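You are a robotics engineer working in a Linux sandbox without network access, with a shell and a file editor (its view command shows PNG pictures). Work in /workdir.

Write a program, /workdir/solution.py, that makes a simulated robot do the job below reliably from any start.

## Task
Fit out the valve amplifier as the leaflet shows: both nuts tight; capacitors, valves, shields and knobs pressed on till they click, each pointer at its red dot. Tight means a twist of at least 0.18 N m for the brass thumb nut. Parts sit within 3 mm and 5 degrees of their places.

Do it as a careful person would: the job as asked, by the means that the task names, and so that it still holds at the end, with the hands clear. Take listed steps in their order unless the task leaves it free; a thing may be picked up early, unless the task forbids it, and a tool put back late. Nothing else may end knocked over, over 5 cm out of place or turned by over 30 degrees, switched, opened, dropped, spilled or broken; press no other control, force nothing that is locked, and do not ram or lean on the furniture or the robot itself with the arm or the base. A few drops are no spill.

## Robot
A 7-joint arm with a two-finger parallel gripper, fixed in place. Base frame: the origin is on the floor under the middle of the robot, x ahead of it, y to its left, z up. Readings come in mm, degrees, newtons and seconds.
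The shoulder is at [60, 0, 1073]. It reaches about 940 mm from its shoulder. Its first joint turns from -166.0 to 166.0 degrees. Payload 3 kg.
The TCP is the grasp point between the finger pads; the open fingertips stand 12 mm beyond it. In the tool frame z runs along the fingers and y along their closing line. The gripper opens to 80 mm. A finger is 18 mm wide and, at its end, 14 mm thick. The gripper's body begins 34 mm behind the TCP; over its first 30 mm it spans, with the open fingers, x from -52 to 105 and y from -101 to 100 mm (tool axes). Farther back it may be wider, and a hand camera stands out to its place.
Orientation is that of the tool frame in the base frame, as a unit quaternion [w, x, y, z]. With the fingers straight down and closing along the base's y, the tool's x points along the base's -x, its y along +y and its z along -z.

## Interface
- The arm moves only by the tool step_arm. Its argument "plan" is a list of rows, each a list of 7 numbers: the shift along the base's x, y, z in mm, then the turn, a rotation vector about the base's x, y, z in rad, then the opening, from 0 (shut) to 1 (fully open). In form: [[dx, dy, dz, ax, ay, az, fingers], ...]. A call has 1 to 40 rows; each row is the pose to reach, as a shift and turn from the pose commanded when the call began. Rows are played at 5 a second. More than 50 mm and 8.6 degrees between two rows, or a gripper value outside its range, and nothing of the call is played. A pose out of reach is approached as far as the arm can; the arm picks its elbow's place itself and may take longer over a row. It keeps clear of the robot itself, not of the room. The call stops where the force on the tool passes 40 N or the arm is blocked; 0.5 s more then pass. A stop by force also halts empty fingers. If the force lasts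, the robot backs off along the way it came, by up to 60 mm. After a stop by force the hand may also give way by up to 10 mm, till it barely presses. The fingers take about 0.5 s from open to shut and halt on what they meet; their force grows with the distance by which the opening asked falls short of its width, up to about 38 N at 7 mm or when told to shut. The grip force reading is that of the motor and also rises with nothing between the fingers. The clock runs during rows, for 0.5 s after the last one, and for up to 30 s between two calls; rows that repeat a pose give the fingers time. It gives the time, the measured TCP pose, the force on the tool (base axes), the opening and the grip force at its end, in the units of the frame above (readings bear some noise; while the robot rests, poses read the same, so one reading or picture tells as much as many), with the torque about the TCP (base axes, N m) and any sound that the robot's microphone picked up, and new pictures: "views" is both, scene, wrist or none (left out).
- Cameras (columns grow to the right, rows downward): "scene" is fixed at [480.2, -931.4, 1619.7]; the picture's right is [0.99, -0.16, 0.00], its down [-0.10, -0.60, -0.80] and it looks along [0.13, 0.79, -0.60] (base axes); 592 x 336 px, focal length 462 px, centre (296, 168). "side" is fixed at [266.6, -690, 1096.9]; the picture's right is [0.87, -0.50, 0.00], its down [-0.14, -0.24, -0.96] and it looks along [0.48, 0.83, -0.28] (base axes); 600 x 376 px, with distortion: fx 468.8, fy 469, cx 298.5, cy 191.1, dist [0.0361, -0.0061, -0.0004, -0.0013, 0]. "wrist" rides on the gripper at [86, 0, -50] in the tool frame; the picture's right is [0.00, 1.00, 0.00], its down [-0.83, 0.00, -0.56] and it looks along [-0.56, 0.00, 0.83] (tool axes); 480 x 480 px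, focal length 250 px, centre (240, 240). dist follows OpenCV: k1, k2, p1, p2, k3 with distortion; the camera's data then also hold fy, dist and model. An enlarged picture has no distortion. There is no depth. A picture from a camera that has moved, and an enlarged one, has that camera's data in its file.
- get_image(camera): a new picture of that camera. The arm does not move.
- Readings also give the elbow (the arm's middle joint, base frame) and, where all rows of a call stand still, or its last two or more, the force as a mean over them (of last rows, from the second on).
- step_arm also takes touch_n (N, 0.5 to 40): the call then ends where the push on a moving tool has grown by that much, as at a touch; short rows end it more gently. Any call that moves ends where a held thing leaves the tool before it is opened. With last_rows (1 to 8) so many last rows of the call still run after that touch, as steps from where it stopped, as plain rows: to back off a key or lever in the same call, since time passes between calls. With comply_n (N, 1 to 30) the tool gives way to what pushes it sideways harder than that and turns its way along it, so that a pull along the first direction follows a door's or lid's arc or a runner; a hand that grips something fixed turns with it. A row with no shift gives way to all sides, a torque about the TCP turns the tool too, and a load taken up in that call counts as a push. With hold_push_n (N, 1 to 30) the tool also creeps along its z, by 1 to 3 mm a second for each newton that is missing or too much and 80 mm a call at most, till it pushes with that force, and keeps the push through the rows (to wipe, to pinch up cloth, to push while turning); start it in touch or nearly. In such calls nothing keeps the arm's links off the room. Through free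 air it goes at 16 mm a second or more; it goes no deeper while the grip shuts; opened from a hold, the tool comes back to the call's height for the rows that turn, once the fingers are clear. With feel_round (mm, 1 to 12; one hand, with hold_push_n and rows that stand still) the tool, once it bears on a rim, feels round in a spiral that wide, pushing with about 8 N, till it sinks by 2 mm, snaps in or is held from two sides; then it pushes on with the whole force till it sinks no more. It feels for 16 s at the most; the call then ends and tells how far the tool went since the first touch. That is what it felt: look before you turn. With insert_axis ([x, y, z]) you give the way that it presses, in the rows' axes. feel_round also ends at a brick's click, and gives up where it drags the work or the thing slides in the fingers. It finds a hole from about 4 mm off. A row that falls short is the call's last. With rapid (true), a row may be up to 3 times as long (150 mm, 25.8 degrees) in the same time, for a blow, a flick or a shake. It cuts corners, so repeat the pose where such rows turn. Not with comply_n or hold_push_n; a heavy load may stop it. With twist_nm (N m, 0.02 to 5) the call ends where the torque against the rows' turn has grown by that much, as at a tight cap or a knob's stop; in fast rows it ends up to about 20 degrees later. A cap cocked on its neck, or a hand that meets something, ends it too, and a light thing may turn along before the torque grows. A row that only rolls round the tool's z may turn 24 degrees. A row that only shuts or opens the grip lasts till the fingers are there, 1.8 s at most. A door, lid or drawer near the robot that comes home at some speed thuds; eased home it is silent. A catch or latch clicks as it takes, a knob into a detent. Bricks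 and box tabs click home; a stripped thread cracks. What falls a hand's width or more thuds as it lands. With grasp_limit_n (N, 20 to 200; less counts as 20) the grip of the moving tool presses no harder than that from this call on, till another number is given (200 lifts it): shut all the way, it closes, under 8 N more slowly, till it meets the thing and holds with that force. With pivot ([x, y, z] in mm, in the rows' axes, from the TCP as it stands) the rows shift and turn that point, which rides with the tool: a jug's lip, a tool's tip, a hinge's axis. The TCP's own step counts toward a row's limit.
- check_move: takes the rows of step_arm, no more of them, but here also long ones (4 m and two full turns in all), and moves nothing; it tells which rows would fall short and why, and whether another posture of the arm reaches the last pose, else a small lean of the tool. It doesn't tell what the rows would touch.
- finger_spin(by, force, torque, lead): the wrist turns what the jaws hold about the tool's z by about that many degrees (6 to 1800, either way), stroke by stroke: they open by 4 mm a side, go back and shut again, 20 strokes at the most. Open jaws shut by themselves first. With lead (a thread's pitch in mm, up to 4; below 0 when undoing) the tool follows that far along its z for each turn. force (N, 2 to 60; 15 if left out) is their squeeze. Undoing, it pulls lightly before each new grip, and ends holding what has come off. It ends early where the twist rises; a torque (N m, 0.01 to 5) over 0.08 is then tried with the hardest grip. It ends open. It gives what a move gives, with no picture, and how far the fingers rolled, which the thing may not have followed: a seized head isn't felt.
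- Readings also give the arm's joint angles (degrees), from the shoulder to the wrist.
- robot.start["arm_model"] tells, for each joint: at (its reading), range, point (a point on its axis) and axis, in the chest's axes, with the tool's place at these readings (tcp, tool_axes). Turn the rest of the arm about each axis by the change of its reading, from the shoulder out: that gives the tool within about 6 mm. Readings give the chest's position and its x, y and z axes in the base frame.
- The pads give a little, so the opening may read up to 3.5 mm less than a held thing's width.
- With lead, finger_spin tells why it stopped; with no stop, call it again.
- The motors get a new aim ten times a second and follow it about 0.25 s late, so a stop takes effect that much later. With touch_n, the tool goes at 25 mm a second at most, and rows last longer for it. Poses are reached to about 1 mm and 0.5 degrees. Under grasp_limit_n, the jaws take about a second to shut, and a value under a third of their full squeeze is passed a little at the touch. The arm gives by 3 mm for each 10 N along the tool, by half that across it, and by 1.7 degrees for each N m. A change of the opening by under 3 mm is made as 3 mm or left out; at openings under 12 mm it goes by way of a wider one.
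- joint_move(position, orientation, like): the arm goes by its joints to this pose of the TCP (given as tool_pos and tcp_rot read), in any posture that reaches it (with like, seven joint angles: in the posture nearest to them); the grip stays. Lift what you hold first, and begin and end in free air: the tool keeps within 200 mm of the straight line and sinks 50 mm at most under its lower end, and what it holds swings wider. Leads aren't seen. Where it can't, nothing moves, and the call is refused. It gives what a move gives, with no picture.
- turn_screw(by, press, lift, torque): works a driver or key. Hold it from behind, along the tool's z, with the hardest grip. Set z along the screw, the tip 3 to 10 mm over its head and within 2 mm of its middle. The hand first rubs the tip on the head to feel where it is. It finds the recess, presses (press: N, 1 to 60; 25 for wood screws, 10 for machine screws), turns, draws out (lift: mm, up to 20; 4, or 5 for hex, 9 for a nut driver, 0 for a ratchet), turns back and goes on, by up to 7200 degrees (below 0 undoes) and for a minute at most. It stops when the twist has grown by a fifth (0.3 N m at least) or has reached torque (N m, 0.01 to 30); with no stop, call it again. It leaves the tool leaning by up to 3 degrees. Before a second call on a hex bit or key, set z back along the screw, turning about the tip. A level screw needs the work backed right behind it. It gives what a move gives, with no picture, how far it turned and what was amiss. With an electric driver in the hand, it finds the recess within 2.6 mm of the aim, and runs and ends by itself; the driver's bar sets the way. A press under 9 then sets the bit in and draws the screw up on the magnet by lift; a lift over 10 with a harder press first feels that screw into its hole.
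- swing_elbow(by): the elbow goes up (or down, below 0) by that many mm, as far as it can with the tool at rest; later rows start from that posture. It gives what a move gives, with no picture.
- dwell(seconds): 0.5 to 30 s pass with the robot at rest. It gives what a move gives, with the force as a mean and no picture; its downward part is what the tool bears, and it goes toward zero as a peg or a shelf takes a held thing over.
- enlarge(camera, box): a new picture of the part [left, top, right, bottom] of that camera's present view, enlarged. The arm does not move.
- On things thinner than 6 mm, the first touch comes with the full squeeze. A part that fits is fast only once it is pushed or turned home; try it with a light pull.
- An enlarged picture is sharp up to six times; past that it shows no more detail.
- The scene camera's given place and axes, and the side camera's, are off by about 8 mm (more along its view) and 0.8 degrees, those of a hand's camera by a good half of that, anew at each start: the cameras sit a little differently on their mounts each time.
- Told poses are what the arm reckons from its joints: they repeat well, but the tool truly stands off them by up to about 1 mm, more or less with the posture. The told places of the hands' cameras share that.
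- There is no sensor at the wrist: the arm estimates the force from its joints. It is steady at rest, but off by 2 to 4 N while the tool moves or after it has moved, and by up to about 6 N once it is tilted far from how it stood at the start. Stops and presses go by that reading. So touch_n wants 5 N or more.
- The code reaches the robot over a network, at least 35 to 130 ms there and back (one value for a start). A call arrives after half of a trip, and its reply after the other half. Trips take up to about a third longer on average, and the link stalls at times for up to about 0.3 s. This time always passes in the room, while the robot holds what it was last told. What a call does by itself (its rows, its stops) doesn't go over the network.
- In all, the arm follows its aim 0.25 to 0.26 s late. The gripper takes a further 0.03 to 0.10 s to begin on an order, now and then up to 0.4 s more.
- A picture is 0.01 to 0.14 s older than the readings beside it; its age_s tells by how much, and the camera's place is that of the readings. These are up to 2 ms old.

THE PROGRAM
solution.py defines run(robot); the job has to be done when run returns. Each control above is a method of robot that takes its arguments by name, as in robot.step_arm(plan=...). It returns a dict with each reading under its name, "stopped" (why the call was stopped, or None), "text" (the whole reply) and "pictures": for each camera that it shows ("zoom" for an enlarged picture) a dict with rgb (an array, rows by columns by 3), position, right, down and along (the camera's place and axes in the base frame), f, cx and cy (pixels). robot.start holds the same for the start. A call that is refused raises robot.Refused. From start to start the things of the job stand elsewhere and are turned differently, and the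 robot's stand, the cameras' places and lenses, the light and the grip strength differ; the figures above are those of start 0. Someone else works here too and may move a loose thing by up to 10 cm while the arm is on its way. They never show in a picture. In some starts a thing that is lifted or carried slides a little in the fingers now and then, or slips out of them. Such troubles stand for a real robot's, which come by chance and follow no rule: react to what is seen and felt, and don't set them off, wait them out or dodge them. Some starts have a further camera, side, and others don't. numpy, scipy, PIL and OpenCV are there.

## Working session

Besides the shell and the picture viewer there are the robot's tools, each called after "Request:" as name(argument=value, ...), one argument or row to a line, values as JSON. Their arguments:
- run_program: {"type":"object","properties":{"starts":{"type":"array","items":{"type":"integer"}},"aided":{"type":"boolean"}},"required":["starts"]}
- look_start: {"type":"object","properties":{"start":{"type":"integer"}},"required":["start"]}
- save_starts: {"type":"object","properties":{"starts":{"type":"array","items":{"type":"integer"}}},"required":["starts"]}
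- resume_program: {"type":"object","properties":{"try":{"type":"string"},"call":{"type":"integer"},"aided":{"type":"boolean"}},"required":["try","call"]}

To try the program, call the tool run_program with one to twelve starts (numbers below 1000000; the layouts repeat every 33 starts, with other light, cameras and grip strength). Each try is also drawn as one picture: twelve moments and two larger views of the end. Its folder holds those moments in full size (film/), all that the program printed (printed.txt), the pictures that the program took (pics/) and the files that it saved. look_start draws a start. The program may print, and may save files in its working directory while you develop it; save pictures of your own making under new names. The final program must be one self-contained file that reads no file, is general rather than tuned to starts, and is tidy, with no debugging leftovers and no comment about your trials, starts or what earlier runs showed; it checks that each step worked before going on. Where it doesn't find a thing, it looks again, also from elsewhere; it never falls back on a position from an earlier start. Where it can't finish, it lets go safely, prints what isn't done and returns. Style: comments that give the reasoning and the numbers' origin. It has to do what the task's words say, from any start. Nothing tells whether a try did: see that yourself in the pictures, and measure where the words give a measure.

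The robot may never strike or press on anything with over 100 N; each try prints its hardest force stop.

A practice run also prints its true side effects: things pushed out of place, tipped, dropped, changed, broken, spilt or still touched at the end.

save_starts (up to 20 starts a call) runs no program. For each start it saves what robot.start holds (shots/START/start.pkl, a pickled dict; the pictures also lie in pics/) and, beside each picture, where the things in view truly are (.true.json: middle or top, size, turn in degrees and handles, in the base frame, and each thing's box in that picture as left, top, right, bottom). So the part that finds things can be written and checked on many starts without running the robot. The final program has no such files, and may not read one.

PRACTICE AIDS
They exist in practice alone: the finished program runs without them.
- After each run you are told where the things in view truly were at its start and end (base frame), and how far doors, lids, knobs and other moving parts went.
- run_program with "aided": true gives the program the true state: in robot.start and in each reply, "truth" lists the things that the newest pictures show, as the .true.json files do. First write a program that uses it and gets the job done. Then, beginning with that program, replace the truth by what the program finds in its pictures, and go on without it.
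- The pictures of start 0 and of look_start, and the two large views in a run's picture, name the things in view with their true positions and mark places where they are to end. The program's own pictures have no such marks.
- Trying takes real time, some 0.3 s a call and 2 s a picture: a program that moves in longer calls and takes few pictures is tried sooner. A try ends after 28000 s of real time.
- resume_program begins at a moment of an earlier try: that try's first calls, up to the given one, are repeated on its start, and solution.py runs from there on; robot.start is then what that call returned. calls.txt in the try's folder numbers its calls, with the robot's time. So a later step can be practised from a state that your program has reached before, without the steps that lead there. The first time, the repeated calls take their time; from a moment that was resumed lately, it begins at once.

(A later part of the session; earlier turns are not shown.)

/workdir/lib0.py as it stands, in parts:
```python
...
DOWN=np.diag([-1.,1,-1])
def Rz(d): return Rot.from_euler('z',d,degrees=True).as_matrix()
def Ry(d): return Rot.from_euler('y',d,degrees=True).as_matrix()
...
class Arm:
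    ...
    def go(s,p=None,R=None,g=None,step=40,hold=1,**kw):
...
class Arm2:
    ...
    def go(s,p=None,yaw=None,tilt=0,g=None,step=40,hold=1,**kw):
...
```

View /workdir/tmp/m1.png

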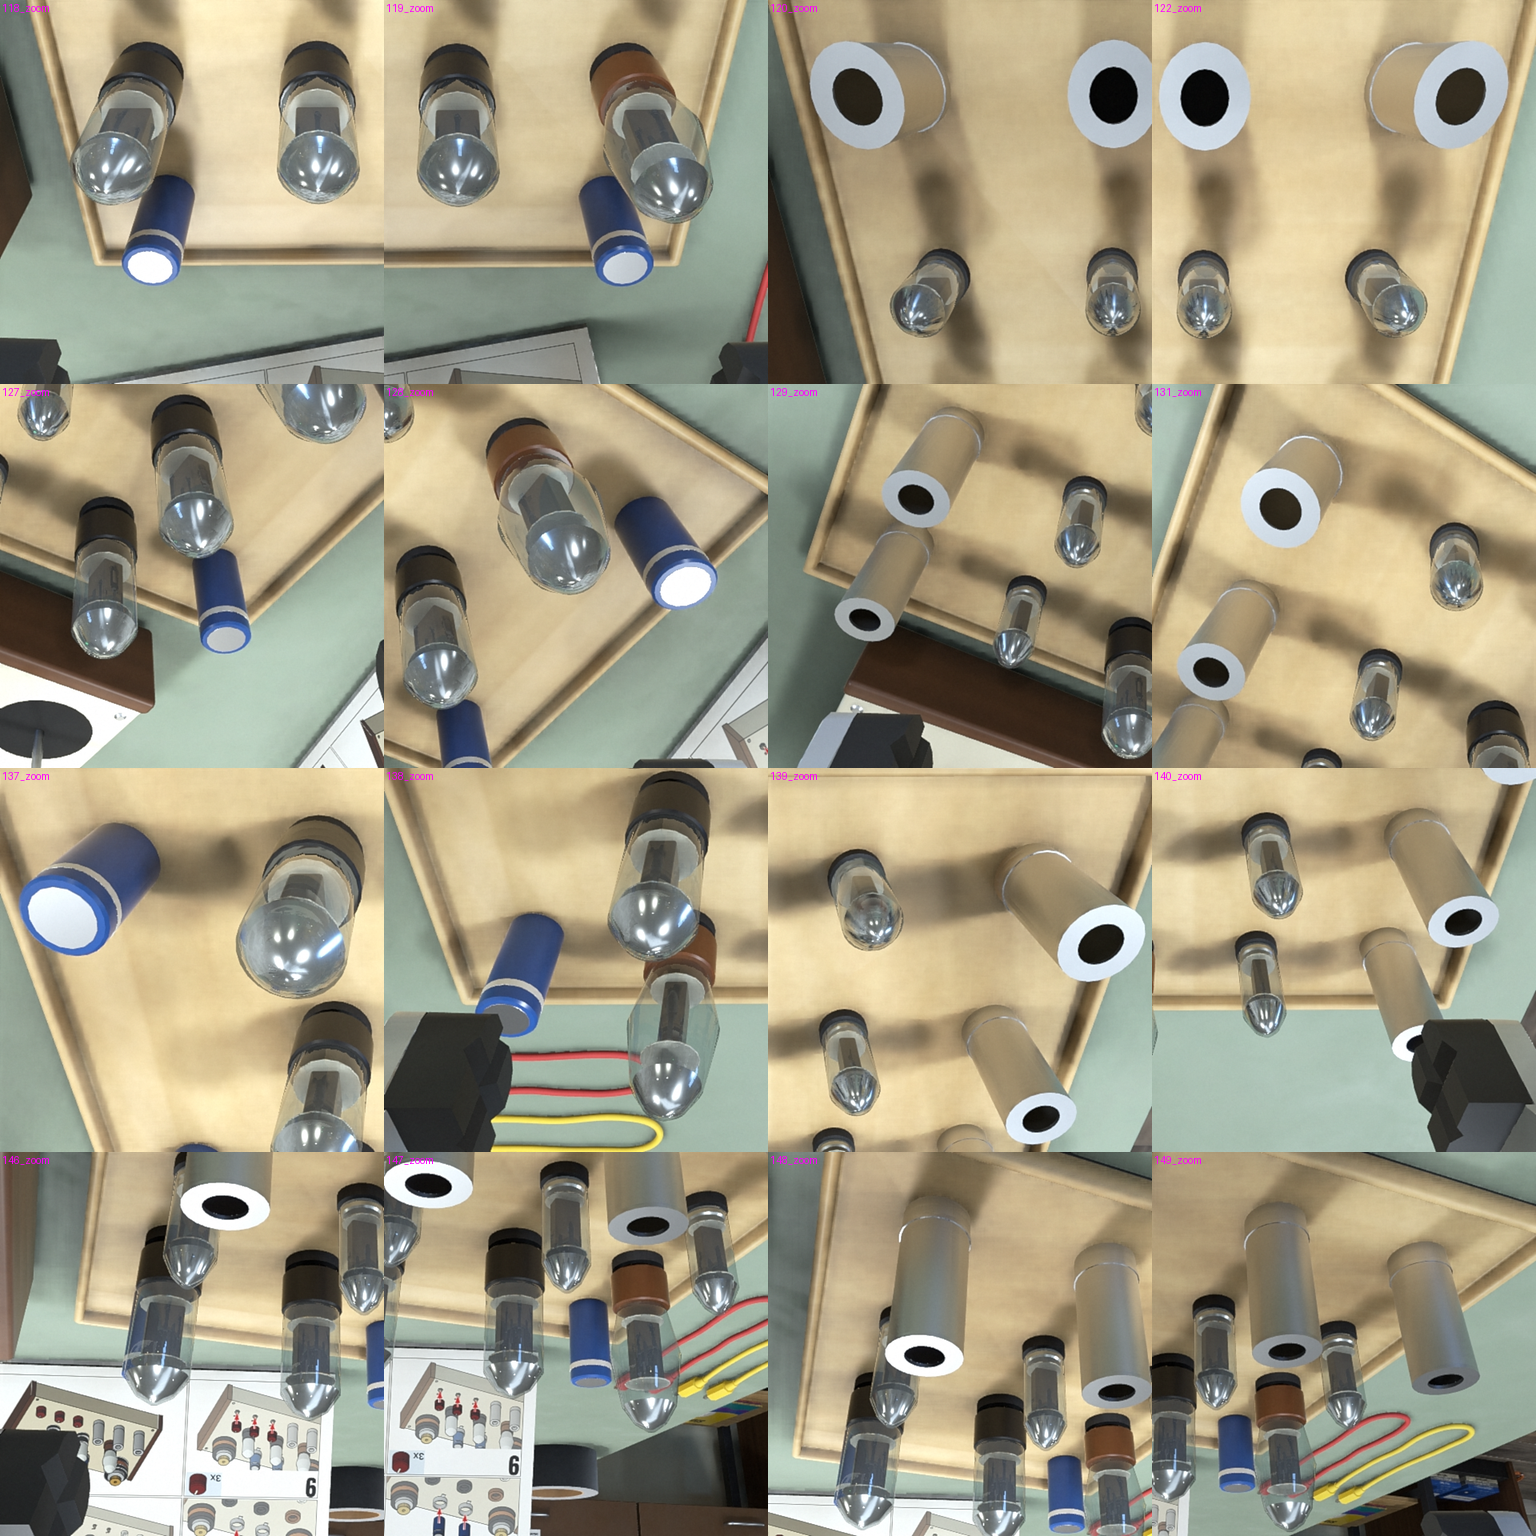

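View /workdir/tmp/m.png

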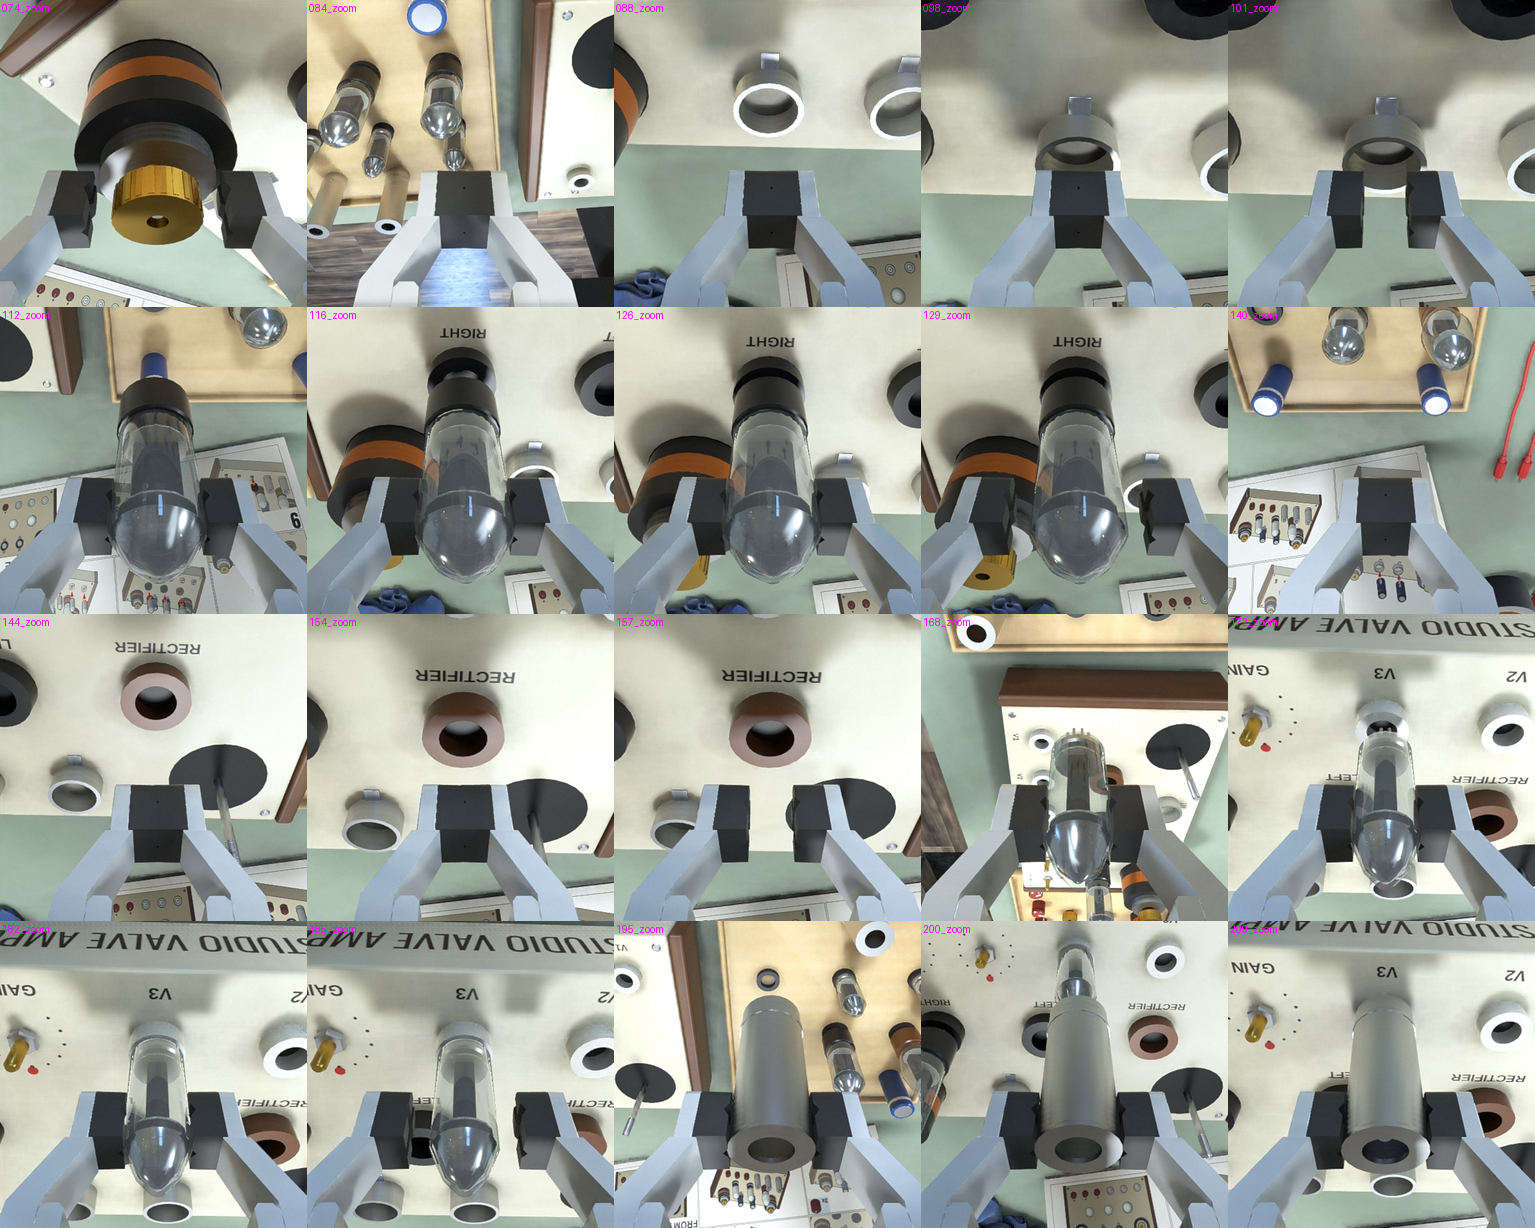

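```bash
cd /workdir; python3 - <<'E'
import json,pickle,numpy as np
for s in range(33):
    t=json.load(open(f'shots/{s}/pics/000_scene.true.json'))['things']
    st=pickle.load(open(f'shots/{s}/start.pkl','rb'))
    g=lambda n:[x for x in t if x['name']==n]
    ch=g('amplifier chassis')[0]
    caps=[x['centre'][:2] for x in g('can capacitor')]
    tr=[x['centre'][:2] for x in g('ring transformer')]
    print(s,st['tool_pos'],st['chest position'],ch['centre'],ch['yaw']+90,ch['foot_top_z'],'cap',caps,round(max(np.hypot(c[0]-60,c[1]) for c in caps)),'tr',tr,len(t),list(st['pictures']))
E
cat > solution.py <<'E'
exec(open('/workdir/lib0.py').read())
import pickle
def run(robot):
    a=Arm2(robot); out=[]
    T=robot.start['truth']
    if isinstance(T,dict): T=sum([v if isinstance(v,list) else v['things'] for v in T.values()],[])
    g=lambda n:np.array([x['centre'] for x in T if x['name']==n])
    C=g('amplifier chassis')[0].copy(); C[2]=792
    def look(tag,P,yaw,tilt,dist):
        R=Rz(yaw)@Ry(tilt)@DOWN
        d=R@np.array([-np.sin(np.radians(18.6)),0,np.cos(np.radians(18.6))])
        p=np.array(P)-dist*d-R@np.array([86,0,-50.])
        r=a.go(p,yaw,tilt,hold=3,views='wrist')
        print(tag,np.round(p),r['tool_pos'],r['joint angles'],r['stopped'])
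        out.append(dict(tag=tag,p=r['tool_pos'],q=r['tcp_rot'],pic=r['pictures']['wrist'],truth=r.get('truth')))
    look('s',[660,100,792],0,0,430)
    look('c',C,0,0,240)
    look('c',C,-75,20,250)
    look('c',C,0,-20,220)
    look('c',C,90,20,250)
    look('c',C,180,0,240)
    look('c',C,180,25,200)
    look('r',[C[0],C[1]+320,745],90,0,330)
    look('r',[C[0],C[1]+320,745],0,0,330)
    look('t',[C[0],C[1]-320,745],0,0,330)
    look('t',[C[0],C[1]-320,745],-80,0,330)
    pickle.dump(dict(views=out,truth=T),open('data.pkl','wb'))
E
```

```text
0 [370.7, 312.8, 1044.0] [0.1, -0.0, 1073.0] [698.0, 122.0, 794.0] -2.0 [740.0, 849.0] cap [[802.0, 502.0], [802.0, 358.0]] 896 tr [[799.0, -148.0], [798.0, -252.0]] 16 ['scene', 'wrist', 'side']
1 [421.5, -204.3, 1096.2] [0.1, -0.1, 1073.0] [612.0, 171.0, 794.0] 0.0 [740.0, 849.0] cap [[703.0, 551.0], [706.0, 407.0]] 847 tr [[698.0, -94.0], [710.0, -197.0]] 16 ['scene', 'wrist', 'side']
2 [390.0, -268.6, 1015.8] [-0.1, 0.1, 1073.2] [667.0, 12.0, 794.0] 0.0 [740.0, 849.0] cap [[752.0, 402.0], [752.0, 258.0]] 800 tr [[755.0, -248.0], [752.0, -352.0]] 16 ['scene', 'wrist', 'side']
3 [336.9, 432.0, 1098.5] [-0.2, -0.1, 1073.0] [673.0, 158.0, 794.0] -3.0 [740.0, 849.0] cap [[752.0, 552.0], [752.0, 408.0]] 885 tr [[731.0, -133.0], [717.0, -236.0]] 16 ['scene', 'wrist', 'side']
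4 [410.3, -282.5, 1028.2] [-0.0, -0.1, 1072.9] [679.0, 170.0, 794.0] 1.0 [740.0, 849.0] cap [[752.0, 552.0], [752.0, 408.0]] 885 tr [[739.0, -113.0], [742.0, -217.0]] 16 ['scene', 'wrist', 'side']
5 [377.7, 142.9, 1095.4] [0.1, 0.0, 1073.0] [601.0, 64.0, 794.0] -3.0 [740.0, 849.0] cap [[708.0, 449.0], [702.0, 305.0]] 788 tr [[684.0, -222.0], [680.0, -326.0]] 16 ['scene', 'wrist', 'side']
6 [387.9, 284.7, 1015.0] [0.0, 0.1, 1073.0] [740.0, 110.0, 794.0] 8.0 [740.0, 849.0] cap [[802.0, 502.0], [802.0, 358.0]] 896 tr [[777.0, -183.0], [769.0, -286.0]] 16 ['scene', 'wrist', 'side']
7 [525.2, -139.6, 1095.5] [-0.0, 0.1, 1073.0] [712.0, 106.0, 794.0] 6.0 [740.0, 849.0] cap [[798.0, 504.0], [801.0, 360.0]] 894 tr [[798.0, -158.0], [798.0, -262.0]] 16 ['scene', 'wrist', 'side']
8 [419.1, 187.4, 1037.3] [0.0, -0.0, 1073.0] [656.0, 157.0, 794.0] 4.0 [740.0, 849.0] cap [[752.0, 552.0], [752.0, 408.0]] 885 tr [[748.0, -108.0], [748.0, -212.0]] 16 ['scene', 'wrist', 'side']
9 [320.7, 363.6, 1094.5] [0.0, 0.2, 1073.0] [591.0, 213.0, 794.0] -7.0 [740.0, 849.0] cap [[702.0, 602.0], [702.0, 458.0]] 880 tr [[683.0, -78.0], [683.0, -182.0]] 16 ['scene', 'wrist', 'side']
10 [444.5, -84.6, 1097.7] [-0.1, -0.0, 1073.0] [685.0, 110.0, 794.0] 6.0 [740.0, 849.0] cap [[752.0, 502.0], [752.0, 358.0]] 855 tr [[760.0, -157.0], [769.0, -260.0]] 16 ['scene', 'wrist', 'side']
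11 [396.4, -46.0, 1061.1] [0.0, -0.1, 1073.0] [591.0, 70.0, 794.0] 2.0 [740.0, 849.0] cap [[702.0, 452.0], [702.0, 308.0]] 785 tr [[676.0, -204.0], [688.0, -308.0]] 16 ['scene', 'wrist', 'side']
12 [384.5, 296.0, 1086.3] [-0.1, -0.1, 1073.0] [692.0, 97.0, 794.0] -2.0 [740.0, 849.0] cap [[800.0, 503.0], [801.0, 359.0]] 895 tr [[803.0, -159.0], [806.0, -263.0]] 16 ['scene', 'wrist', 'side']
13 [454.0, 325.5, 1032.1] [0.1, 0.1, 1073.1] [641.0, 161.0, 794.0] 0.0 [740.0, 849.0] cap [[752.0, 552.0], [752.0, 408.0]] 885 tr [[740.0, -114.0], [750.0, -218.0]] 16 ['scene', 'wrist', 'side']
14 [425.6, -233.2, 1051.3] [-0.1, -0.2, 1073.0] [735.0, 53.0, 794.0] 1.0 [740.0, 849.0] cap [[797.0, 446.0], [805.0, 303.0]] 861 tr [[791.0, -211.0], [792.0, -315.0]] 16 ['scene', 'wrist', 'side']
15 [446.1, -237.5, 1018.7] [0.0, -0.1, 1073.1] [710.0, 47.0, 794.0] 0.0 [740.0, 849.0] cap [[802.0, 440.0], [796.0, 296.0]] 863 tr [[791.0, -207.0], [791.0, -311.0]] 16 ['scene', 'wrist', 'side']
16 [471.9, -96.0, 1089.8] [0.1, -0.2, 1073.0] [552.0, 110.0, 794.0] -7.0 [740.0, 849.0] cap [[650.0, 496.0], [649.0, 352.0]] 771 tr [[630.0, -167.0], [632.0, -271.0]] 16 ['scene', 'wrist', 'side']
17 [411.1, 258.5, 1106.9] [-0.0, 0.1, 1073.1] [652.0, 114.0, 794.0] -1.0 [740.0, 849.0] cap [[752.0, 502.0], [752.0, 358.0]] 855 tr [[735.0, -158.0], [747.0, -262.0]] 16 ['scene', 'wrist', 'side']
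18 [362.8, -132.4, 1034.8] [-0.1, -0.1, 1073.1] [716.0, 104.0, 794.0] -3.0 [740.0, 849.0] cap [[802.0, 501.0], [807.0, 357.0]] 895 tr [[779.0, -179.0], [775.0, -283.0]] 16 ['scene', 'wrist', 'side']
19 [423.4, -52.5, 1084.3] [-0.0, 0.1, 1072.8] [656.0, 63.0, 794.0] -2.0 [740.0, 849.0] cap [[752.0, 452.0], [752.0, 308.0]] 827 tr [[743.0, -205.0], [743.0, -309.0]] 16 ['scene', 'wrist', 'side']
20 [353.2, -328.3, 1009.3] [-0.2, 0.0, 1073.0] [678.0, 68.0, 794.0] -4.0 [740.0, 849.0] cap [[752.0, 452.0], [752.0, 308.0]] 827 tr [[736.0, -228.0], [722.0, -331.0]] 16 ['scene', 'wrist', 'side']
21 [478.8, -12.0, 1033.9] [-0.1, -0.2, 1073.1] [572.0, 101.0, 794.0] -3.0 [740.0, 849.0] cap [[653.0, 500.0], [656.0, 356.0]] 776 tr [[648.0, -158.0], [648.0, -262.0]] 16 ['scene', 'wrist', 'side']
22 [485.0, -104.6, 1071.3] [0.0, 0.1, 1073.1] [558.0, 107.0, 794.0] -2.0 [740.0, 849.0] cap [[652.0, 502.0], [652.0, 358.0]] 776 tr [[626.0, -181.0], [615.0, -285.0]] 16 ['scene', 'wrist', 'side']
23 [451.3, -0.2, 1047.5] [-0.2, 0.0, 1073.0] [682.0, 166.0, 794.0] 2.0 [740.0, 849.0] cap [[752.0, 552.0], [752.0, 408.0]] 885 tr [[756.0, -104.0], [756.0, -208.0]] 16 ['scene', 'wrist', 'side']
24 [326.7, 402.3, 1018.1] [0.0, -0.0, 1072.9] [628.0, 148.0, 794.0] 1.0 [740.0, 849.0] cap [[696.0, 546.0], [703.0, 403.0]] 838 tr [[685.0, -106.0], [688.0, -210.0]] 16 ['scene', 'wrist', 'side']
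25 [408.4, 383.1, 1021.5] [0.0, 0.1, 1073.0] [644.0, 52.0, 794.0] 2.0 [740.0, 849.0] cap [[752.0, 452.0], [752.0, 308.0]] 827 tr [[733.0, -208.0], [745.0, -312.0]] 16 ['scene', 'wrist', 'side']
26 [459.2, 95.5, 1027.0] [-0.1, 0.0, 1073.1] [692.0, 4.0, 794.0] 1.0 [740.0, 849.0] cap [[752.0, 402.0], [752.0, 258.0]] 800 tr [[740.0, -253.0], [748.0, -356.0]] 16 ['scene', 'wrist', 'side']
27 [433.1, -217.9, 1014.2] [-0.1, 0.0, 1072.8] [644.0, 60.0, 794.0] -2.0 [740.0, 849.0] cap [[752.0, 452.0], [752.0, 308.0]] 827 tr [[740.0, -200.0], [746.0, -304.0]] 16 ['scene', 'wrist', 'side']
28 [379.5, -303.7, 1072.9] [-0.0, 0.1, 1073.0] [598.0, -6.0, 794.0] 0.0 [740.0, 849.0] cap [[702.0, 402.0], [702.0, 258.0]] 757 tr [[698.0, -258.0], [698.0, -362.0]] 16 ['scene', 'wrist', 'side']
29 [414.7, -116.0, 1014.4] [-0.1, 0.0, 1073.1] [561.0, 159.0, 794.0] -6.0 [740.0, 849.0] cap [[652.0, 553.0], [652.0, 409.0]] 810 tr [[628.0, -109.0], [639.0, -213.0]] 16 ['scene', 'wrist', 'side']
30 [429.0, 322.6, 1006.5] [-0.1, -0.1, 1073.0] [636.0, 77.0, 794.0] 0.0 [740.0, 849.0] cap [[702.0, 452.0], [702.0, 308.0]] 785 tr [[695.0, -195.0], [710.0, -298.0]] 16 ['scene', 'wrist', 'side']
31 [473.3, 108.0, 1047.0] [0.2, -0.1, 1073.1] [650.0, 58.0, 794.0] -6.0 [740.0, 849.0] cap [[752.0, 452.0], [752.0, 308.0]] 827 tr [[728.0, -212.0], [726.0, -316.0]] 16 ['scene', 'wrist', 'side']
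32 [548.4, -48.3, 1040.7] [-0.0, 0.0, 1073.0] [653.0, 64.0, 794.0] 1.0 [740.0, 849.0] cap [[752.0, 452.0], [752.0, 308.0]] 827 tr [[726.0, -193.0], [725.0, -297.0]] 16 ['scene', 'wrist', 'side']
```

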